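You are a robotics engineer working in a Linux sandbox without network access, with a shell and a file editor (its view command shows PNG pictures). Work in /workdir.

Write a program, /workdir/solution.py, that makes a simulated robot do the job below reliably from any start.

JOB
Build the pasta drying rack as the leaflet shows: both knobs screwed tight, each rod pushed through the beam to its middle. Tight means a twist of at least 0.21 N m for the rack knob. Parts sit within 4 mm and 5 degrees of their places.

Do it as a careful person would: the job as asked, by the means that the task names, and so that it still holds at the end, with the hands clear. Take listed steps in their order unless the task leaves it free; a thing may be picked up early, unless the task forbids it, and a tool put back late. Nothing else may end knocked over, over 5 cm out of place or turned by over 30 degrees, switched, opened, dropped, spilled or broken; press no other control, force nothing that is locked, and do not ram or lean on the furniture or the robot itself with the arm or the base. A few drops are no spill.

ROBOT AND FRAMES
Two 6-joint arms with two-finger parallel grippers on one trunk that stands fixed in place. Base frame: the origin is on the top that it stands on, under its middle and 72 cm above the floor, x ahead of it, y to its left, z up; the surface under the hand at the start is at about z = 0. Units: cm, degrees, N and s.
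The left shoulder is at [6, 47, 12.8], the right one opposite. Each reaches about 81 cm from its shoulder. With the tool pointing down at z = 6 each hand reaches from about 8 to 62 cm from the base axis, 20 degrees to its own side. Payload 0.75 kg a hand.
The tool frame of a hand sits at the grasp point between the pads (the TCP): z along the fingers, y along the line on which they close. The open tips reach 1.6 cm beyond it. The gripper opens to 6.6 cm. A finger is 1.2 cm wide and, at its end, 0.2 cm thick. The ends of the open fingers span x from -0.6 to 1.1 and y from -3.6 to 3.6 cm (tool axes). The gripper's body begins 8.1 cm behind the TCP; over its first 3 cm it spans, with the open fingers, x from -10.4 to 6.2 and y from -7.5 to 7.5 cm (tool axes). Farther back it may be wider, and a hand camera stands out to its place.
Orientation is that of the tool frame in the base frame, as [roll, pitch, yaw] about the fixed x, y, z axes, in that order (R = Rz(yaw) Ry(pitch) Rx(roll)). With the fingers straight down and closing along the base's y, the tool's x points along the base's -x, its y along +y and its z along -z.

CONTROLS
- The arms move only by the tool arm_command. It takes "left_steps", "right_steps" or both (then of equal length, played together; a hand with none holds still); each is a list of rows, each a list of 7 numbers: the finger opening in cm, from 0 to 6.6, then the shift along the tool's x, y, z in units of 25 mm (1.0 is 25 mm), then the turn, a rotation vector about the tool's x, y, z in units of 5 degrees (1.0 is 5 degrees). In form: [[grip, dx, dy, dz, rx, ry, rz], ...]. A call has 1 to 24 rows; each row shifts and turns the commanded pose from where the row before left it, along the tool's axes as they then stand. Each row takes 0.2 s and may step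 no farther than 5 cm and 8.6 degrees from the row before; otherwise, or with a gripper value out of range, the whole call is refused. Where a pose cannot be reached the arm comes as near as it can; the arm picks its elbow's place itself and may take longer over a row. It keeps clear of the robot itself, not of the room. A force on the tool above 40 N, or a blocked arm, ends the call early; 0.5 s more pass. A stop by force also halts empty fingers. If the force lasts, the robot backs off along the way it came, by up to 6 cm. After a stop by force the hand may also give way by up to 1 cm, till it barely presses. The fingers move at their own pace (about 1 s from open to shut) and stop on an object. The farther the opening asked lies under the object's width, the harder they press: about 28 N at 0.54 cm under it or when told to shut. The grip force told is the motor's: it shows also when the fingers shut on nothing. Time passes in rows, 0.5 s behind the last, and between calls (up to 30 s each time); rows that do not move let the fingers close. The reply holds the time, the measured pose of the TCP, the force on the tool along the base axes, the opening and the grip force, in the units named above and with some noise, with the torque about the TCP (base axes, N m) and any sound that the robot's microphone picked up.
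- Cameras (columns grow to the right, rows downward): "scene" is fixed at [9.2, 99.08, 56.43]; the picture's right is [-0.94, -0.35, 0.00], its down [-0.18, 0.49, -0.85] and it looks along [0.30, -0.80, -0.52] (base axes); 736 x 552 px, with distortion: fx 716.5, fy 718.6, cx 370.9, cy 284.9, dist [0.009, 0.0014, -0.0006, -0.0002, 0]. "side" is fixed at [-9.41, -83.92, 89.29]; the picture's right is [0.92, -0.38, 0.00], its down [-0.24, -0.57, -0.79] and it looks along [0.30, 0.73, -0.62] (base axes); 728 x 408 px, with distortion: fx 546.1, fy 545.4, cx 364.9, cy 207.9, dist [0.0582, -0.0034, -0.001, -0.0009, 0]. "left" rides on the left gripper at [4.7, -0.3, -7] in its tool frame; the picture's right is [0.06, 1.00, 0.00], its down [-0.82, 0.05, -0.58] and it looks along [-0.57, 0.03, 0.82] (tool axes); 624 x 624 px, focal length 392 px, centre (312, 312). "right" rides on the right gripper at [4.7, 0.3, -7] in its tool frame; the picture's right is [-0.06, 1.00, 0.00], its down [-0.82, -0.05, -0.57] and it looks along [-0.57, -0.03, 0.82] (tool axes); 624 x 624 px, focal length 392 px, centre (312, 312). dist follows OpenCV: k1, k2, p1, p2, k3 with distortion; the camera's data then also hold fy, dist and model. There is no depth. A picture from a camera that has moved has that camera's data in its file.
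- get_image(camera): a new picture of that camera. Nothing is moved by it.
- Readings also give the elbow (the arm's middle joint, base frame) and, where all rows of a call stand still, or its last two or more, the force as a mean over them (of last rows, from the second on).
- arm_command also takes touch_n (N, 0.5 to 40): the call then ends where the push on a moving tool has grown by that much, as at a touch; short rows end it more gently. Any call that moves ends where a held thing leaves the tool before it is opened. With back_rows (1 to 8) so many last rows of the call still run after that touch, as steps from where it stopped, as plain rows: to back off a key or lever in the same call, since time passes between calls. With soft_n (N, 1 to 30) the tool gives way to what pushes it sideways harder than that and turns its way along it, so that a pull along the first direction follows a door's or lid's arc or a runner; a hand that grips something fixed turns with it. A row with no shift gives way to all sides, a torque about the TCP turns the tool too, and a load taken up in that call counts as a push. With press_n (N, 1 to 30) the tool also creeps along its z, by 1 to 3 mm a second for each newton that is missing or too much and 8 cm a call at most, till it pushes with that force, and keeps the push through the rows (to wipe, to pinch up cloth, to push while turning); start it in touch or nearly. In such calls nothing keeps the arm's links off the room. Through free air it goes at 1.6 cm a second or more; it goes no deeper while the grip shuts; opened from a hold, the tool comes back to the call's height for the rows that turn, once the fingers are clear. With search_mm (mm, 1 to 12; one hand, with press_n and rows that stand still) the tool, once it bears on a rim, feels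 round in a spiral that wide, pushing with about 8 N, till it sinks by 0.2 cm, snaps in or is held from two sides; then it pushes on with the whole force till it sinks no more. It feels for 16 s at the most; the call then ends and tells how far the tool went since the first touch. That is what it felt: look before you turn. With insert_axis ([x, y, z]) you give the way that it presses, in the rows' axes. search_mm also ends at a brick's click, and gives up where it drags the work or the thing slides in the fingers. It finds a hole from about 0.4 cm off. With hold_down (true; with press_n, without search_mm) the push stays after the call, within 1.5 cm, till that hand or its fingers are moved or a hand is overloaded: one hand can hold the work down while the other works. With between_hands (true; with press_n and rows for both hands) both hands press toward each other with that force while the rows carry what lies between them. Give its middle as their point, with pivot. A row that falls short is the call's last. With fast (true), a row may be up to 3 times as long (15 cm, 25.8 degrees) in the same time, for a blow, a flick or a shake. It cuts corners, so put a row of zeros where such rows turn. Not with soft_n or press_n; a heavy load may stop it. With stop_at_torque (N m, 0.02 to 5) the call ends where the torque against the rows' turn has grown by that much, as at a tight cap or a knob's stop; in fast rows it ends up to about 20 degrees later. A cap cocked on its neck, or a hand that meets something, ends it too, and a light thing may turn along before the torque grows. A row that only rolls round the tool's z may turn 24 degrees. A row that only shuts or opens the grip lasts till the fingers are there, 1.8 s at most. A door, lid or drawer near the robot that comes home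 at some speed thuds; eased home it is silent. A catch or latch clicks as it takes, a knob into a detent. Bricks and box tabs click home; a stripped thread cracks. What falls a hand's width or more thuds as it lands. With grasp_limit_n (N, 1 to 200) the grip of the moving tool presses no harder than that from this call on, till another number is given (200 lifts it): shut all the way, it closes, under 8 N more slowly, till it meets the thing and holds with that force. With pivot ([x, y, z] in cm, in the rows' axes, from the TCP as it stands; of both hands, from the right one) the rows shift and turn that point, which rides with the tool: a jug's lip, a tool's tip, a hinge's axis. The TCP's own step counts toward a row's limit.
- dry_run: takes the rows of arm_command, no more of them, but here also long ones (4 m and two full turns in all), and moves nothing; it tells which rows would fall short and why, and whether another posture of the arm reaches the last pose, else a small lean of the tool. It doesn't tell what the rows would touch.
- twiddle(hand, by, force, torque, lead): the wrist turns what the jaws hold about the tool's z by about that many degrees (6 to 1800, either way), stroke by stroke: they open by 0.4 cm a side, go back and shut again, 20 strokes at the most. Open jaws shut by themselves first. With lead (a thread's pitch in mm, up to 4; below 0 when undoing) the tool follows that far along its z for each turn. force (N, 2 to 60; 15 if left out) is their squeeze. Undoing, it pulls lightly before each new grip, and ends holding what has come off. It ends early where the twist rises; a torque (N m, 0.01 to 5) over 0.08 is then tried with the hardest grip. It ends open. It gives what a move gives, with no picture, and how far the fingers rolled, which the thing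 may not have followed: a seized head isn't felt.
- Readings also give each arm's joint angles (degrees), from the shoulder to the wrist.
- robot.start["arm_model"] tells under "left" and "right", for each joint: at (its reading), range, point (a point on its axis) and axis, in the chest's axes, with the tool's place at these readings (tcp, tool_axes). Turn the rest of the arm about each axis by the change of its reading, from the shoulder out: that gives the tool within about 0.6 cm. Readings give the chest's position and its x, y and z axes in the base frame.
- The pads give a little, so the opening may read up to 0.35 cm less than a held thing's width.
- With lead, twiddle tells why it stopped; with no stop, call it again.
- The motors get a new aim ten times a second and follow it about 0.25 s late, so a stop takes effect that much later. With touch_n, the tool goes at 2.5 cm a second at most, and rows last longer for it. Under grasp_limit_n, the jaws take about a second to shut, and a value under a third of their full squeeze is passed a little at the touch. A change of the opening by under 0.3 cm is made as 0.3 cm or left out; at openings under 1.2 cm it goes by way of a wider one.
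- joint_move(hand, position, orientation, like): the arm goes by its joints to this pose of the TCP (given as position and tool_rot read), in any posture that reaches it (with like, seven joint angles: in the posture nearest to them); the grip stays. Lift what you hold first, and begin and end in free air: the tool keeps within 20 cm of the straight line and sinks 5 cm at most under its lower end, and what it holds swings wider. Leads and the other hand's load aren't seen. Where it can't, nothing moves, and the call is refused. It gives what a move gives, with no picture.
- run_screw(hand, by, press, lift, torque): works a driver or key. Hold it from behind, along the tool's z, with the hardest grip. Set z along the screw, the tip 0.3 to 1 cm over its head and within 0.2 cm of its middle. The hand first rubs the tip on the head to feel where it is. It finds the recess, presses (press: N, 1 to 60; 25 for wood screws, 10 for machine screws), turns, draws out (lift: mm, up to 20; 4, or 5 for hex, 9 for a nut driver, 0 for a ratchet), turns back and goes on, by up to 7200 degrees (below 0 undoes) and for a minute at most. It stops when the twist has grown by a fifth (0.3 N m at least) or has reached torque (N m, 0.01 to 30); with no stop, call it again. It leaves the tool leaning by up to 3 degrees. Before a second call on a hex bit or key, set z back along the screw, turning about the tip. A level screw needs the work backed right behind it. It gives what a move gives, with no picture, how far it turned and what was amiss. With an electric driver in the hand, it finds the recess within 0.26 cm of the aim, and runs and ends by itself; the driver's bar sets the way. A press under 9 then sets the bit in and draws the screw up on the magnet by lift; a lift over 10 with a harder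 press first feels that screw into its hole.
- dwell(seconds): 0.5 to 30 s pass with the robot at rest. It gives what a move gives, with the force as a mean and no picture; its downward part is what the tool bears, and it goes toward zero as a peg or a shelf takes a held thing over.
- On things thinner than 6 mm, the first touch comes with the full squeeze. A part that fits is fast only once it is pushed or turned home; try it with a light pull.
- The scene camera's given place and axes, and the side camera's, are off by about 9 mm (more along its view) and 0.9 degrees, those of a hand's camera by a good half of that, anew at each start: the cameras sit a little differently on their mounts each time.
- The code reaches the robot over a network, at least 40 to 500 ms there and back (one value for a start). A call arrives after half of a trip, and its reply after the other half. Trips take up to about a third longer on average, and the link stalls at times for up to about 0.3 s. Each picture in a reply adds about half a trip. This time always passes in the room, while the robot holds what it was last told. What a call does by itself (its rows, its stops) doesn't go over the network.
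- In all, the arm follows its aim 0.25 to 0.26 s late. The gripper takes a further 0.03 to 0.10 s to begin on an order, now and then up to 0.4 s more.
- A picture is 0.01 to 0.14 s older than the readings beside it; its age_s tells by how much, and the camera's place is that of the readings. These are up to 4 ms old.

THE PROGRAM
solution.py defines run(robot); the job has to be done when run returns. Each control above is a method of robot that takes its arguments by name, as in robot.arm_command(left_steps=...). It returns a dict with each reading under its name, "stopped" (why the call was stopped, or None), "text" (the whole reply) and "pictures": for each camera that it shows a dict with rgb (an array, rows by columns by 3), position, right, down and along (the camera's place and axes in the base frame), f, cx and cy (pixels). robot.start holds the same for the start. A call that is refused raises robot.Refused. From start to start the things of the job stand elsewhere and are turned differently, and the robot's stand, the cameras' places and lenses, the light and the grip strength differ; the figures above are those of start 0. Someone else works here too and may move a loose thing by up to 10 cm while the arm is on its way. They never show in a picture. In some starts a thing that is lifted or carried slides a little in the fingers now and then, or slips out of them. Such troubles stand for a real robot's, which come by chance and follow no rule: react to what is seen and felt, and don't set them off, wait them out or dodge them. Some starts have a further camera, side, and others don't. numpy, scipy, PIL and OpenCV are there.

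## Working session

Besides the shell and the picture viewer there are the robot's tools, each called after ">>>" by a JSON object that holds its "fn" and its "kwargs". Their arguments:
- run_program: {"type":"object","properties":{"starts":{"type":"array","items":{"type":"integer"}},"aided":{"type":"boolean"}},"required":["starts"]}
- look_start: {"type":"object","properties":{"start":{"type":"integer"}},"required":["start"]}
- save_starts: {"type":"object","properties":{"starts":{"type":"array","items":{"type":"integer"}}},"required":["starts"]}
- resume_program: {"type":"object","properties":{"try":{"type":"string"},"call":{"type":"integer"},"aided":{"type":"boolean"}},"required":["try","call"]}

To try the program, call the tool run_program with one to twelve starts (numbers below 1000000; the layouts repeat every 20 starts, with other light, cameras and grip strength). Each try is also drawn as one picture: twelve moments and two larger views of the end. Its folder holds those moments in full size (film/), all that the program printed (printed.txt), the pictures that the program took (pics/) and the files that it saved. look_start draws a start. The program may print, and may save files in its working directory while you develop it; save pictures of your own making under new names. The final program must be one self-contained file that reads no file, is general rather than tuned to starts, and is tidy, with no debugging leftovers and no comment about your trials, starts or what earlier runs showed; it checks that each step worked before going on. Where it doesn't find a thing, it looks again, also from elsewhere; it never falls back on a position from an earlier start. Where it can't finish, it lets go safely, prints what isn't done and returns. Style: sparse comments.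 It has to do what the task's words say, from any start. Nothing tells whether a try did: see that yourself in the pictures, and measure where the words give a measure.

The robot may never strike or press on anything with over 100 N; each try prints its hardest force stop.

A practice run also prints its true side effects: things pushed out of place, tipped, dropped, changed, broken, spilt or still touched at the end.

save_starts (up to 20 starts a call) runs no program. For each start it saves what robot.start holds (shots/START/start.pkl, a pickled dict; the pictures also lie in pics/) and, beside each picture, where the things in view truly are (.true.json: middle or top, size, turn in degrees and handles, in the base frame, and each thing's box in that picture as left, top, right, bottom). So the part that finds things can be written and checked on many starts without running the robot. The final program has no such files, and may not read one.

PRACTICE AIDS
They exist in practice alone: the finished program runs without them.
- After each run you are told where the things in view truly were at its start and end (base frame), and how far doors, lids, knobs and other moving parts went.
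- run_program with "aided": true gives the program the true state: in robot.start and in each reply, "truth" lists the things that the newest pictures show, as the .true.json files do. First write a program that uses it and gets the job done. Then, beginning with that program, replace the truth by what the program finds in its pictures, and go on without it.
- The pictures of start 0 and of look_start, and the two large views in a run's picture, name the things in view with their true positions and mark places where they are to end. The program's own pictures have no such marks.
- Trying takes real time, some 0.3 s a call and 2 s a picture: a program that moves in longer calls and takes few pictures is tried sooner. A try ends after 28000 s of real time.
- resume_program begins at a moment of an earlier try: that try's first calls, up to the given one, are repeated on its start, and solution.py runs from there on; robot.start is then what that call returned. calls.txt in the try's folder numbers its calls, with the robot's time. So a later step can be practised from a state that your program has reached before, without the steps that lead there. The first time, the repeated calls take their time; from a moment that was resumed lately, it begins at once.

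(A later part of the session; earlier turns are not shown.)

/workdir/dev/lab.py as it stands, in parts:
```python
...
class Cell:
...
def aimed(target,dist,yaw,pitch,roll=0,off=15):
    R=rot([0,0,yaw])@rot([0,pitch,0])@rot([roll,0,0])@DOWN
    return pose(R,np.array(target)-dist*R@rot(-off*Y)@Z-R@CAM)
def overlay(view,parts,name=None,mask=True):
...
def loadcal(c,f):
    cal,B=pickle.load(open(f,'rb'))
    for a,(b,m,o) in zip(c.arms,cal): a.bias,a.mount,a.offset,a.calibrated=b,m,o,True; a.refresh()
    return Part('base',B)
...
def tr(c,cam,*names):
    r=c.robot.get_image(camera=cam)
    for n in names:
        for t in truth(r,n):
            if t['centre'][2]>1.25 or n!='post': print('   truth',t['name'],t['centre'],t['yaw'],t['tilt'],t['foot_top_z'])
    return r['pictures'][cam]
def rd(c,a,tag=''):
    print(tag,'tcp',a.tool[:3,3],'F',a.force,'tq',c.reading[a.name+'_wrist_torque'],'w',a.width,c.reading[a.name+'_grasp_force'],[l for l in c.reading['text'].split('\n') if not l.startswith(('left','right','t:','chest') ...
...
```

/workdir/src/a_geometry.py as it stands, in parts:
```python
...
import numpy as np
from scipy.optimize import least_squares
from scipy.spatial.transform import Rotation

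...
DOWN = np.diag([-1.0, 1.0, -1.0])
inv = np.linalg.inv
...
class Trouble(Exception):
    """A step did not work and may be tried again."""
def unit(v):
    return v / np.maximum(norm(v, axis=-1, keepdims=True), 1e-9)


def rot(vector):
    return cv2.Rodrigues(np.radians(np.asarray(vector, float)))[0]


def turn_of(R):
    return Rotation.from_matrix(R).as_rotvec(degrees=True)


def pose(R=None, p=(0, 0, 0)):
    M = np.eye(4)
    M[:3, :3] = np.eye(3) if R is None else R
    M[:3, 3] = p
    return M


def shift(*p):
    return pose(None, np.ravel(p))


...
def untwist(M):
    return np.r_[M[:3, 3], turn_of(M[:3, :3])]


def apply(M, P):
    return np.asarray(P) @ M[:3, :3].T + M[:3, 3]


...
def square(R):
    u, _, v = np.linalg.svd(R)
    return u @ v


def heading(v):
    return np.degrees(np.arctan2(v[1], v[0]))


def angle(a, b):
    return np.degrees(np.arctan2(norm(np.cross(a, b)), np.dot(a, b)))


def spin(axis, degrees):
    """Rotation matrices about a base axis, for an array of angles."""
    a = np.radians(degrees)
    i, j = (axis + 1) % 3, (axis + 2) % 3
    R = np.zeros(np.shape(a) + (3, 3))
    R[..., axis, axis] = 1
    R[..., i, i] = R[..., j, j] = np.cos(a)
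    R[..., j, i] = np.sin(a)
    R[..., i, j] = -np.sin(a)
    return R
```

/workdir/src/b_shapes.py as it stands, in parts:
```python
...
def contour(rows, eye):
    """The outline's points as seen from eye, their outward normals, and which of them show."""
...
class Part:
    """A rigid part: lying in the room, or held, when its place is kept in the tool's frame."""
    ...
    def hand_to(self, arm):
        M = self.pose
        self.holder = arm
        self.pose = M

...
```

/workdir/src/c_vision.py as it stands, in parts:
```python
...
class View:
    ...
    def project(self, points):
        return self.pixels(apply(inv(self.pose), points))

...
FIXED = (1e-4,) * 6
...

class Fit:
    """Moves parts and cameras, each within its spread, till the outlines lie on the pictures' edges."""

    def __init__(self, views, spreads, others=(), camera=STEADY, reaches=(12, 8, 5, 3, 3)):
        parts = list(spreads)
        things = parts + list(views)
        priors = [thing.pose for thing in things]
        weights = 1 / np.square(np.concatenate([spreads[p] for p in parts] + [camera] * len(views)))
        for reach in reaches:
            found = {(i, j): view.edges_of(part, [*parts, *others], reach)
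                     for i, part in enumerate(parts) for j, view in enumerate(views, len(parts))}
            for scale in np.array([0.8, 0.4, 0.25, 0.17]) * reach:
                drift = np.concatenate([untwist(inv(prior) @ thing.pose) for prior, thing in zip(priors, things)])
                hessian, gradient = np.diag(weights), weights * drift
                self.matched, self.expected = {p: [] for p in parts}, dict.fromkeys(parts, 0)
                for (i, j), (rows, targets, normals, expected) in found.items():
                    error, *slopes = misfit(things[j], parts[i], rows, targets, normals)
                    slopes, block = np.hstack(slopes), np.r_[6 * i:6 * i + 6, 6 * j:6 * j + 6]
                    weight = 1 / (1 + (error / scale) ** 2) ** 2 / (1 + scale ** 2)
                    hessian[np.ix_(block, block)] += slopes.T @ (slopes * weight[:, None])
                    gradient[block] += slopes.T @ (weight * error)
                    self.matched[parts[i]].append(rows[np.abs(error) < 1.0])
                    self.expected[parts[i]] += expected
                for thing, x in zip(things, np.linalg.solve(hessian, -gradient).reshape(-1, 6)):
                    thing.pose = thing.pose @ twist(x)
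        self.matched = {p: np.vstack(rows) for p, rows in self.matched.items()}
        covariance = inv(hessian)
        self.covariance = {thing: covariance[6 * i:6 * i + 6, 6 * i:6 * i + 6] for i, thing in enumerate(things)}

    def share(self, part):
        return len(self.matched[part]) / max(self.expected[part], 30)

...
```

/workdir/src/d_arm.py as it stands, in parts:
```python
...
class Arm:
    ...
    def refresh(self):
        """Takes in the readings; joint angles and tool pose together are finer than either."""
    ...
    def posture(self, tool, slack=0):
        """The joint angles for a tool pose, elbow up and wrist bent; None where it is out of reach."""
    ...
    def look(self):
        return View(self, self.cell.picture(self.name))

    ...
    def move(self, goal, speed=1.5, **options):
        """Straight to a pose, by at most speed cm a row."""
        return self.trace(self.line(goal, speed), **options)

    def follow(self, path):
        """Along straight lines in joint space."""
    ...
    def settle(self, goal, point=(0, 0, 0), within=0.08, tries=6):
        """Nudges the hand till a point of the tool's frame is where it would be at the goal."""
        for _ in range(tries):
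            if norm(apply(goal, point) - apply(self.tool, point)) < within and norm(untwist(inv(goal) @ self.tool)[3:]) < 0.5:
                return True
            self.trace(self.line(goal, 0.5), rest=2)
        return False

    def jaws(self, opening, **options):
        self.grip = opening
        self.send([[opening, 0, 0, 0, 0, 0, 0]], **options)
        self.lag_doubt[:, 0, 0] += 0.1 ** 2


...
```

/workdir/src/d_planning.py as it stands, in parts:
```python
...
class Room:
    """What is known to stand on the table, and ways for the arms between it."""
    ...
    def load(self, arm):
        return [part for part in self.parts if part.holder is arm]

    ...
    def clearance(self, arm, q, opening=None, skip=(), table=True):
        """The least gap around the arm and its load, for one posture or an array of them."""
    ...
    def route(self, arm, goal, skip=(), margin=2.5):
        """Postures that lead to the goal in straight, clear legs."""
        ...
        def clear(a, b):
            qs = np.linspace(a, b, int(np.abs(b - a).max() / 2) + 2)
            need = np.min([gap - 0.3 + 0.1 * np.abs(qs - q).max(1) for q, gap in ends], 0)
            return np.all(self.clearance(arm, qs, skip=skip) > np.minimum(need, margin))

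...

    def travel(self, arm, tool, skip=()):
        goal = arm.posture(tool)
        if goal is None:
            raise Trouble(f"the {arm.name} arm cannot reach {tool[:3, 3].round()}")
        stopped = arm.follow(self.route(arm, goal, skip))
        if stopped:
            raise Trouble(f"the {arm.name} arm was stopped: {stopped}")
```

```bash
cd /workdir; python3 - <<'EOF'
s=open('/workdir/src/c_vision.py').read()
s=s.replace("from","from") 
s=s.replace('''        weights = 1 / np.square(np.concatenate([spreads[p] for p in parts] + [camera] * len(views)))
''','''        spreads = [spreads[p] for p in parts] + [camera] * len(views)
        weights = block_diag(*[inv(s if np.ndim(s) == 2 else np.diag(np.square(s))) for s in spreads])
''').replace("hessian, gradient = np.diag(weights), weights * drift","hessian, gradient = weights.copy(), weights @ drift")
s=s.replace('''class Fit:''','''def spread_about(frame, part, spread):
    """The covariance, in the part's frame, of shifts and turns that are independent in another frame."""
    M = inv(part.pose) @ frame
    carry = np.kron(np.eye(2), M[:3, :3])
    carry[:3, 3:] = np.radians(np.cross(M[:3, 3], M[:3, :3].T).T)
    return carry @ np.diag(np.square(spread)) @ carry.T


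class Fit:''')
open('/workdir/src/c_vision.py','w').write(s)
s=open('/workdir/src/a_geometry.py').read()
s=s.replace("from scipy.optimize import least_squares\n","from scipy.linalg import block_diag\n")
s=s.replace('''def spin(''','''def swing(a, b):
    """The least rotation that takes one direction to another."""
    return rot(unit(np.cross(a, b)) * angle(a, b))


def about(point, R):
    return pose(R, point - R @ point)


def spin(''')
open('/workdir/src/a_geometry.py','w').write(s)
EOF
cat > solution.py <<'EOF'
import sys; sys.path.insert(0,'/workdir/dev')
from lab import *
def run(robot):
    c=Cell(robot); base=loadcal(c,'/workdir/runs/016_start0/cal.pkl'); L,R=c.arms; room=c.room
    room.parts=[base]
    room.travel(R,aimed([36,9,3],28,50,-50))
    post=Part('post',pose(rot(Z*-18)@rot(Y*90),[40.3,53.5,1.1])@shift(0,0,-1.95)); room.parts.append(post)
    L.jaws(5); room.travel(L,aimed(post.pose[:3,3],26,-18,0)); v=L.look()
    f=Fit([v],{post:(.02,1,1,5,.1,.1)},[base],reaches=(20,12,8,5,3,3))
    G=post.pose@shift(0,0,-4)@pose(rot(-90*Y)@rot(36*Y)@rot(180*Z)@DOWN); G[2,3]=2.1
    room.travel(L,shift(0,0,5)@G); L.move(G,1.0); L.settle(G,within=.15)
    L.jaws(0); post.hand_to(L)
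    def refit():
        M=post.place; M=about(Z,swing(M[:3,1],Y*np.sign(M[1,1])))@M; M[1,3]=0; post.place=M
        v=L.look(); f=Fit([v],{post:spread_about(L.tool@shift(Z),post,(.5,.15,.5,.3,5,.6))},[],FIXED); print('fit %.2f'%f.share(post),apply(post.place,-11*Z),post.place[:3,2],np.degrees(post.place[:3,1]))
    refit(); L.move(shift(0,0,8)@L.tool)
    def seat(): return base.pose@pose(rot(-90*Z),[0,-14,1.3])
    def at(M): return seat()@M@shift(0,0,11)@inv(post.place)
    def foot(): return apply(inv(seat())@post.pose,-11*Z)
    def local(k):
        V=[]
        for p in ((-6,-5,4),(-6,5,4),(2.2,0,2.5)):
            L.move(at(shift(*p)),rest=2); V.append(L.look())
        S=seat(); f=Fit(V,{base:(.5,.5,.3,.3,.3,2)},[post],(.02,)*3+(.04,)*3); print('local %.2f'%f.share(base),len(f.matched[base]),untwist(inv(S)@seat()))
        for i,v in enumerate(V): overlay(v,[base,post],f'l{k}{i}.png')
    room.travel(L,shift(-9,0,3)@at(np.eye(4))); refit()
    rng=np.random.default_rng(0)
    for k in range(10):
        if k%3==0: local(k)
        off=rng.uniform(-.1,.1,2)*(k>2)
        G=at(shift(*off,.5)); L.move(G,.5); L.settle(G,apply(post.place,-11*Z),within=.1,tries=2); out=[]
        for z in (.2,-.2,-.5,-.8):
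            L.move(at(shift(*off,z)),.1,free=z>0); out+=[foot(),round(L.force[2])]
        print(k,*out,turn_of((inv(seat())@post.pose)[:3,:3]).round(1))
        if k<9: L.move(at(shift(*foot()[:2],2)),.3,free=False)
    L.jaws(0,grasp_limit_n=2); rd(c,L); tr(c,'right','post')
    L.jaws(2.6); rd(c,L); tr(c,'right','post')
EOF
```

```text
(no output)
```

>>> {"fn": "run_program", "kwargs": {"starts": [0], "aided": true}}

```text
start 0: the program ran to its end; ended at 199 s after 117 calls; force stops 0; side effects: none; picture: runs/019_start0/film.png
truly, at the start (base frame, cm): drying rack base middle [34.4, 22.9, 1.3], turned -83.0 degrees; drilled beam middle [48.3, 23.4, 1.4], turned -91.0 degrees; rack post middle [39.4, 53.5, 1.1], turned -108.0 degrees; rack post middle [35.2, 44.5, 1.1], turned -93.0 degrees; drying rod middle [36.2, -1.1, 1.7], turned -94.0 degrees; drying rod middle [35.2, -5.0, 1.7], turned -94.0 degrees; drying rod middle [35.4, -9.1, 1.7], turned -94.0 degrees; drying rod middle [35.5, -13.1, 1.7], turned -94.0 degrees; drying rod middle [34.5, -17.0, 1.7], turned -94.0 degrees; drying rod middle [34.4, -21.0, 1.7], turned -94.0 degrees; drying rod middle [33.5, -25.0, 1.7], turned -94.0 degrees; rack knob middle [17.8, 19.3, 1.2], turned 52.0 degrees; rack knob middle [14.2, 33.3, 1.2], turned 30.0 degrees; rod rest middle [35.0, -13.1, 1.0], turned -94.0 degrees; press barrel middle [32.0, -34.5, 4.8], turned -90.0 degrees; bronze pasta die middle [23.5, -34.0, 0.8], turned 0.0 degrees
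truly, at the end (base frame, cm): drying rack base middle [34.2, 23.4, 1.3], turned -83.0 degrees; drilled beam middle [48.3, 23.4, 1.4], turned -91.0 degrees; rack post middle [35.8, 9.4, 13.5], turned -173.0 degrees; rack post middle [35.2, 44.5, 1.1], turned -93.0 degrees; drying rod middle [36.2, -1.1, 1.7], turned -94.0 degrees; drying rod middle [35.2, -5.0, 1.7], turned -94.0 degrees; drying rod middle [35.4, -9.1, 1.7], turned -94.0 degrees; drying rod middle [35.5, -13.1, 1.7], turned -94.0 degrees; drying rod middle [34.5, -17.0, 1.7], turned -94.0 degrees; drying rod middle [34.4, -21.0, 1.7], turned -94.0 degrees; drying rod middle [33.5, -25.0, 1.7], turned -94.0 degrees; rack knob middle [17.8, 19.3, 1.2], turned 52.0 degrees; rack knob middle [14.2, 33.3, 1.2], turned 30.0 degrees; rod rest middle [35.0, -13.1, 1.0], turned -94.0 degrees; drying rack leaflet middle [65.9, 21.9, 11.8], turned -89.0 degrees; press barrel middle [32.0, -34.5, 4.8], turned -90.0 degrees
fit 0.92 [-5.11  0.02  5.01] [ 0.81 -0.01 -0.59] [ -0.33 -57.29   0.07]
fit 0.92 [-5.04  0.01  4.94] [ 0.81 -0.   -0.59] [ -0.22 -57.3    0.05]
local 0.61 135 [ 0.07  0.1   0.04 -0.03 -0.01  0.12]
0 [0.07 0.07 0.38] 0 [ 0.01 -0.03 -0.12] 1 [ 0.07 -0.04 -0.19] 6 [ 0.1   0.02 -0.66] 2 [-0.1 -0.2  0.1]
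1 [ 0.07 -0.    0.69] 1 [ 0.02 -0.01  0.06] 0 [ 0.06 -0.02 -0.32] 2 [ 0.07 -0.03 -0.53] 1 [ 0.  -0.2 -0.3]
2 [-0.02  0.16  0.25] 0 [ 0.06 -0.03 -0.16] 3 [ 0.09 -0.03 -0.17] 8 [ 0.22 -0.   -0.17] 8 [-0.3 -0.8  0.5]
local 0.54 118 [-0.22 -0.07  0.1  -0.06 -0.01 -0.06]
3 [-0.07  0.19  0.34] 1 [ 0.12 -0.01 -0.12] 1 [ 0.23  0.07 -0.25] 3 [ 0.35  0.02 -0.34] 6 [ 0.2 -0.8  0.1]
4 [0.01 0.13 0.24] 1 [ 0.09  0.1  -0.13] 0 [ 0.18  0.02 -0.22] 3 [ 0.26 -0.05 -0.54] 3 [ 0.  -0.5  0.1]
5 [0.11 0.01 0.18] 1 [ 0.05 -0.08 -0.1 ] 1 [ 0.2  -0.11 -0.38] 1 [ 0.16 -0.13 -0.62] 2 [ 0.  -0.3 -0.1]
local 0.61 134 [-0.12 -0.21 -0.05 -0.01  0.01 -0.39]
6 [0.4  0.1  0.97] -1 [-0.07 -0.05 -0.11] 1 [ 0.14  0.07 -0.1 ] 0 [ 0.13 -0.06 -0.45] 2 [ 0.4 -0.3  0. ]
7 [ 0.01 -0.08  0.24] 1 [ 0.01 -0.05 -0.22] 1 [ 0.03 -0.08 -0.46] 2 [ 0.02 -0.06 -0.73] 0 [ 0.  -0.   0.2]
8 [0.16 0.12 0.45] 1 [0.28 0.08 0.24] 4 [0.45 0.14 0.24] 7 [0.45 0.15 0.24] 10 [ 0.1 -1.2  0.3]
local 0.56 94 [-0.22 -0.08  0.01  0.05  0.03 -0.21]
9 [-0.02  0.01  0.37] 1 [0.03 0.02 0.  ] 3 [ 0.09 -0.07 -0.27] 2 [ 0.08 -0.05 -0.67] 2 [-0.2 -0.1 -0.1]
 tcp [36.58 10.52  8.88] F [ 0.3 -0.8  1. ] tq [-0.02, 0.0, -0.08] w 2.2 3.4 []
   truth rack post [35.8, 9.6, 14.5] -173.0 0 [1.6, 27.5]
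 tcp [36.59 10.62  8.82] F [0.8 0.1 1.3] tq [-0.03, 0.03, -0.04] w 2.59 0.1 []
   truth rack post [35.7, 9.4, 13.5] -173.0 1 [0.5, 26.4]
```

```bash
cd /workdir; python3 - <<'EOF'
s=open('/workdir/src/d_planning.py').read()
i=s.index("    def travel(self")
s=s[:i]+'''    def fits(self, arm, tool, gap=1.0, opening=None, skip=(), table=True):
        q = arm.posture(tool)
        return q is not None and self.clearance(arm, q, opening, skip, table) > gap

    def travel(self, arm, tool, skip=()):
        goal = arm.posture(tool)
        if goal is None:
            raise Trouble(f"the {arm.name} arm cannot reach {tool[:3, 3].round()}")
        stopped = arm.follow(self.route(arm, goal, skip))
        if stopped:
            raise Trouble(f"the {arm.name} arm was stopped: {stopped}")

    def vantage(self, arm, target, distance, direction, stray=50):
        """A clear tool pose whose camera looks at the target, past the fingers, about along the direction."""
        sight = rot(-17 * Y) @ Z
        options = []
        for k in range(260):
            along = rot(self.random.normal(size=3) * stray * k / 500) @ unit(np.asarray(direction, float))
            R = rot(along * self.random.uniform(-180, 180)) @ swing(sight, along)
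            tool = pose(R, target - distance * along - R @ arm.mount[:3, 3])
            q = arm.posture(tool, 4)
            if q is not None:
                options.append((angle(along, direction) + 0.06 * norm(q - arm.joints), tool))
        for _, tool in sorted(options, key=lambda option: option[0]):
            if self.fits(arm, tool, 3.0):
                return tool
        raise Trouble(f"the {arm.name} camera finds no place to look from")
'''
open('/workdir/src/d_planning.py','w').write(s)
EOF
cat > src/e_cell.py <<'EOF'


# The cell: both arms, the room, and what every step needs

LYING = (1e-3, 1, 1, 5, 0.05, 0.05)
ON_TABLE = (1, 1, 0.05, 0.1, 0.1, 5)
WIDE = (20, 12, 8, 5, 3, 3)
HOMES = {"left": pose(DOWN, (24, 56, 30)), "right": pose(DOWN, (26, -26, 24))}


class Cell:
    def __init__(self, robot):
        self.robot, self.reading = robot, robot.start
        self.arms = self.left, self.right = Arm(self, "left"), Arm(self, "right")
        self.room = Room(self.arms)

    def call(self, name, **arguments):
        self.reading = getattr(self.robot, name)(**arguments)
        for arm in self.arms:
            arm.refresh()
        return self.reading

    def picture(self, camera):
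        return self.robot.get_image(camera=camera)["pictures"][camera]

    def park(self, arm):
        if norm((arm.tool - HOMES[arm.name])[:3, 3]) > 3:
            self.room.travel(arm, HOMES[arm.name])

    def look_from(self, arm, tool):
        self.room.travel(arm, tool)
        self.call("dwell", seconds=0.5)
        return arm.look()

    def look_at(self, arm, target, distance, direction, stray=50):
        return self.look_from(arm, self.room.vantage(arm, target, distance, direction, stray))

    def fit(self, views, spreads, **options):
        return Fit(views, spreads, self.room.parts, **options)

    def locate(self, view, part):
        """Refines the place of a part that lies on the table; False where it is not there."""
        before = part.pose
        level = pose(None, part.pose[:3, 3])
        fit = self.fit([view], {part: spread_about(level, part, ON_TABLE)}, reaches=WIDE)
        if fit.share(part) > 0.55:
            return True
        part.pose = before
        return False

    def pick(self, arm, part, grasps, opening, width):
        """Takes a part from the table by the first of its grasps that is clear."""
        def choose():
            for grasp in grasps(part):
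                if (self.room.fits(arm, grasp, 0.2, opening, [part], table=False)
                        and self.room.fits(arm, shift(5 * Z) @ grasp, 0.5, opening)):
                    return grasp
            raise Trouble(f"no grip on the {part.kind}")

        arm.jaws(opening)
        view = self.look_at(arm, part.pose[:3, 3], 26, -Z)
        if not self.locate(view, part):
            raise Trouble(f"the {part.kind} is not where it was")
        grasp = choose()
        view = self.look_from(arm, shift(5 * Z) @ grasp)
        if arm.move(shift(0.5 * Z) @ grasp, 0.8):
            raise Trouble(f"something is in the way of the {part.kind}")
        arm.move(grasp, 0.3, rest=1)
        arm.jaws(0)
        if abs(arm.width - width) > 0.3:
            arm.jaws(opening)
            arm.move(shift(5 * Z) @ grasp)
            raise Trouble(f"missed the {part.kind}")
        part.hand_to(arm)

    def in_hand(self, part):
        """Measures how a held part sits between the pads."""
        arm, M = part.holder, part.place
        across = M[:3, np.argmax(np.abs(M[1, :3]))]
        M = about(Z, swing(across, Y * np.sign(across[1]))) @ M
        part.place = shift(-M[1, 3] * Y) @ M
        spread = spread_about(arm.tool @ shift(Z), part, (0.4, 0.15, 0.4, 0.3, 4, 0.6))
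        fit = self.fit([arm.look()], {part: spread}, camera=FIXED)
        return fit

    def let_go(self, part, opening):
        arm = part.holder
        part.hand_to(None)
        arm.jaws(opening)
EOF
cat > src/f_job.py <<'EOF'


# The job

class Job(Cell):
    def socket(self, side):
        return self.base.pose @ shift(0, side * SOCKET_Y, 1.3)

    def post_grasps(self, post):
        for lean, yaw in itertools.product((36, 28, 18), (0, 4, -4, 8, -8, 12, -12)):
            along = heading(post.pose[:3, 2]) + yaw
            centre = apply(post.pose, -4 * Z)
            yield pose(rot(along * Z) @ rot(lean * Y) @ rot(180 * Z) @ DOWN, (*centre[:2], 2.1))

    def set_post(self, post, side):
        arm, room, base = self.left, self.room, self.base
        self.pick(arm, post, self.post_grasps, 5.0, 2.13)
        arm.move(shift(8 * Z) @ arm.tool)

        def holding(turn, *foot):
            upright = swing(post.place[:3, 2], Z)
            R = rot(Z * (turn - heading(upright @ post.place[:3, np.argmax(np.abs(post.place[1, :2]))] * np.sign(post.place[1, :2].sum())))) @ upright
            return self.socket(side) @ pose(rot(turn * Z)) @ shift(*foot) @ shift(0, 0, POST_LENGTH / 2) @ inv(post.place)

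        looks = ((-6, -5, 4), (-6, 5, 4), (2.2, 0, 2.5))
        for turn in (-90, 0, 90, 180):
            if all(room.fits(arm, holding(turn, *foot), 0.5, skip=[post]) for foot in looks + ((0, 0, -1.4),)):
                break
        else:
            raise Trouble("no way to the socket")
        room.travel(arm, holding(turn, *looks[0]))
        for attempt in range(6):
            views = []
            for foot in looks:
                arm.move(holding(turn, *foot), rest=2)
                if not views:
                    note("in hand", self.in_hand(post).share(post))
                views.append(arm.look())
            fit = self.fit(views, {base: (0.5, 0.5, 0.2, 0.2, 0.2, 2)}, camera=(0.02,) * 3 + (0.04,) * 3)
            note("base", fit.share(base))
            hover = holding(turn, -0.05, 0, 0.5)
            arm.move(hover, 0.5)
            arm.settle(hover, apply(post.place, -11 * Z), 0.1, 3)
            for z in (0.2, -0.2, -0.5, -0.8, -1.2):
                arm.move(holding(turn, -0.05, 0, z), 0.1, free=z > 0)
                foot = apply(inv(self.socket(side) @ pose(rot(turn * Z))) @ post.pose, -11 * Z)
                note("foot", foot, arm.force)
                if foot[2] > z + 0.55:
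                    break
            if foot[2] < -0.6:
                break
            arm.move(shift(2.5 * Z) @ arm.tool, 0.3, free=False)
        else:
            raise Trouble("the post does not go in")
        self.let_go(post, 3.0)
        post.pose = self.socket(side) @ shift(0, 0, POST_LENGTH / 2 - SOCKET_DEPTH)
        arm.jaws(5.0)
        arm.move(arm.tool @ shift(-5 * Z))
EOF
cat > dev/lab.py <<'EOF'
import glob, pickle, os, sys
exec(compile(''.join(open(f).read() for f in sorted(glob.glob('/workdir/src/[a-y]_*.py'))),'/tmp/all.py','exec'))
open('/tmp/all.py','w').write(''.join(open(f).read() for f in sorted(glob.glob('/workdir/src/[a-y]_*.py'))))
np.set_printoptions(suppress=True,linewidth=160,precision=2)
def note(*a): print(*[round(float(x),2) if isinstance(x,(float,np.floating)) else x for x in a])
class Counted:
    def __init__(s,robot,n=0): s.r=robot; s.n=n; s.start=robot.start; s.Refused=robot.Refused; s.last=None
    def __getattr__(s,name):
        def f(**kw):
            out=getattr(s.r,name)(**kw); s.n+=1; s.last=out
            if out.get('stopped'): print('STOPPED',name,out['stopped'][:110])
            return out
        return f
def checkpoint(job,name):
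    job.call('dwell',seconds=0.5); r=job.robot; job.robot=None
    pickle.dump((job,r.n),open(name+'.pkl','wb')); job.robot=r; print('== checkpoint',name,'call',r.n,'t',job.reading['t'])
def restore(robot,path):
    job,n=pickle.load(open('/workdir/runs/'+path+'.pkl','rb')); job.robot=Counted(robot,n); job.reading=robot.start
    for a in job.arms: a.refresh()
    return job
CAM=np.array([4.7,0,-7])
def aimed(target,dist,yaw,pitch,roll=0,off=15):
    R=rot([0,0,yaw])@rot([0,pitch,0])@rot([roll,0,0])@DOWN
    return pose(R,np.array(target)-dist*R@rot(-off*Y)@Z-R@CAM)
def overlay(view,parts,name=None,mask=True):
    im=view.rgb[:,:,::-1].copy()
    if mask: im[cv2.morphologyEx(view.free,cv2.MORPH_GRADIENT,np.ones((2,2)))>0]=(255,0,255)
    for p in parts:
        if p.outline is None: continue
        P,_,ok=contour(p.outline,apply(inv(p.pose),view.pose[:3,3])); W=apply(p.pose,P[ok])
        W=W[apply(inv(view.pose),W)[:,2]>1]
        for u in view.project(W): cv2.circle(im,tuple(int(a) for a in np.clip(u*16,-1e5,1e5)),10,(0,255,0),-1,cv2.LINE_AA,4)
    if name: cv2.imwrite(name,im)
    return im
def truth(r,name): return [t for t in r.get('truth',[]) if name in t['name']]
def tr(c,*names):
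    for n in names:
        for t in truth(c.robot.last,n): print('   truth',t['name'],t['centre'],t['yaw'],t['tilt'],t['foot_top_z'])
def extra(c): return [l for l in c.reading['text'].split('\n') if not l.startswith(('left','right','t:','chest'))]
def rd(c,a,tag=''): print(tag,'tcp',a.tool[:3,3],'F',a.force,'tq',c.reading[a.name+'_wrist_torque'],'w',a.width,a.squeeze,extra(c))
def loadcal(c,f):
    cal,B=pickle.load(open(f,'rb'))
    for a,(b,m,o) in zip(c.arms,cal): a.bias,a.mount,a.offset,a.calibrated=b,m,o,True; a.refresh()
    return Part('base',B)
def from_truth(c,T,off):
    c.posts=[];c.knobs=[];c.rods=[]
    for t in T:
        p=np.array(t['centre'])+off; R=rot(Z*((t['yaw']+180)%180-90)); n=t['name']
        if n=='rack post': c.posts.append(Part('post',pose(R@rot(Y*90),p)@shift(0,0,-1.95)))
        if n=='drilled beam': c.beam=Part('beam',pose(R,p))
        if n=='rack knob': c.knobs.append(Part('knob',pose(None,p)))
        if n=='drying rod': c.rods.append(Part('rod',pose(R,p)))
    c.room.parts=[c.base,c.beam]+c.posts+c.knobs+c.rods
    c.room.fixtures['leaflet']=(pose(rot(-45*Y),[52,0,0])@shift(0,0,-30),np.array([60,100,30]))
EOF
cat > solution.py <<'EOF'
import sys; sys.path.insert(0,'/workdir/dev')
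from lab import *
def run(robot):
    c=Job(Counted(robot)); c.base=loadcal(c,'/workdir/runs/016_start0/cal.pkl'); L,R=c.arms
    from_truth(c,robot.start['truth'],[.9,.07,0]); c.posts.sort(key=lambda p:p.pose[1,3])
    c.park(R)
    c.set_post(c.posts[0],-1); c.set_post(c.posts[1],1)
    checkpoint(c,'posts')
    for k,(t,d,dr) in enumerate([(c.knobs[0].pose[:3,3],14,-Z),(c.knobs[0].pose[:3,3],16,[-1,-1,-.7]),(apply(c.posts[0].pose,12*Z),14,[.3,-1,-1]),(apply(c.posts[1].pose,12*Z),14,[1,0,-1])]):
        v=c.look_at(L,t,d,dr); overlay(v,c.room.parts,f'a{k}.png'); pickle.dump((v.pose,v.rgb),open(f'v{k}.pkl','wb'))
EOF
```

```text
(no output)
```

>>> {"fn": "run_program", "kwargs": {"starts": [0], "aided": true}}

```text
start 0: the program ran to its end; ended at 174 s after 87 calls; force stops 0; side effects: none; picture: runs/020_start0/film.png
truly, at the start (base frame, cm): drying rack base middle [34.4, 22.9, 1.3], turned -83.0 degrees; drilled beam middle [48.3, 23.4, 1.4], turned -91.0 degrees; rack post middle [39.4, 53.5, 1.1], turned -108.0 degrees; rack post middle [35.2, 44.5, 1.1], turned -93.0 degrees; drying rod middle [36.2, -1.1, 1.7], turned -94.0 degrees; drying rod middle [35.2, -5.0, 1.7], turned -94.0 degrees; drying rod middle [35.4, -9.1, 1.7], turned -94.0 degrees; drying rod middle [35.5, -13.1, 1.7], turned -94.0 degrees; drying rod middle [34.5, -17.0, 1.7], turned -94.0 degrees; drying rod middle [34.4, -21.0, 1.7], turned -94.0 degrees; drying rod middle [33.5, -25.0, 1.7], turned -94.0 degrees; rack knob middle [17.8, 19.3, 1.2], turned 52.0 degrees; rack knob middle [14.2, 33.3, 1.2], turned 30.0 degrees; rod rest middle [35.0, -13.1, 1.0], turned -94.0 degrees; press barrel middle [32.0, -34.5, 4.8], turned -90.0 degrees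; bronze pasta die middle [23.5, -34.0, 0.8], turned 0.0 degrees
truly, at the end (base frame, cm): drying rack base middle [34.4, 22.9, 1.3], turned -83.0 degrees; drilled beam middle [48.4, 23.4, 1.4], turned -92.0 degrees; rack post middle [32.6, 36.8, 13.5], turned -173.0 degrees; rack post middle [36.2, 9.0, 13.5], turned -83.0 degrees; drying rod middle [36.2, -1.1, 1.7], turned -94.0 degrees; drying rod middle [35.2, -5.0, 1.7], turned -94.0 degrees; drying rod middle [35.4, -9.1, 1.7], turned -94.0 degrees; drying rod middle [35.5, -13.1, 1.7], turned -94.0 degrees; drying rod middle [34.5, -17.0, 1.7], turned -94.0 degrees; drying rod middle [34.4, -21.0, 1.7], turned -94.0 degrees; drying rod middle [33.5, -25.0, 1.7], turned -94.0 degrees; rack knob middle [17.8, 19.3, 1.2], turned 52.0 degrees; rack knob middle [14.2, 33.3, 1.2], turned 30.0 degrees; press barrel middle [32.0, -34.5, 4.8], turned -90.0 degrees; bronze pasta die middle [23.5, -34.0, 0.8], turned 0.0 degrees; pasta dough middle [42.0, -34.0, 3.5], turned 0.0 degrees
in hand 0.76
base 0.52
foot [-0.03 -0.02  0.23] [ 0.1 -1.1  0.3]
foot [-0.01  0.07 -0.25] [0.2 1.4 1. ]
foot [ 0.    0.04 -0.57] [0.6 2.4 1.3]
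foot [-0.    0.04 -0.93] [-0.1  1.4  1. ]
foot [-0.    0.04 -1.15] [ 0.3 -0.5  1.5]
in hand 0.9
base 0.3
foot [0.   0.01 0.24] [ 1.2 -0.1  2.1]
foot [-0.04 -0.06 -0.2 ] [-0.5  0.3  2. ]
foot [-0.05 -0.04 -0.44] [ 0.1 -0.2  0.5]
foot [-0.05 -0.04 -0.76] [1.  0.4 1.4]
foot [-0.03 -0.06 -1.14] [2.1 1.4 2.3]
== checkpoint posts call 70 t 126.8
```

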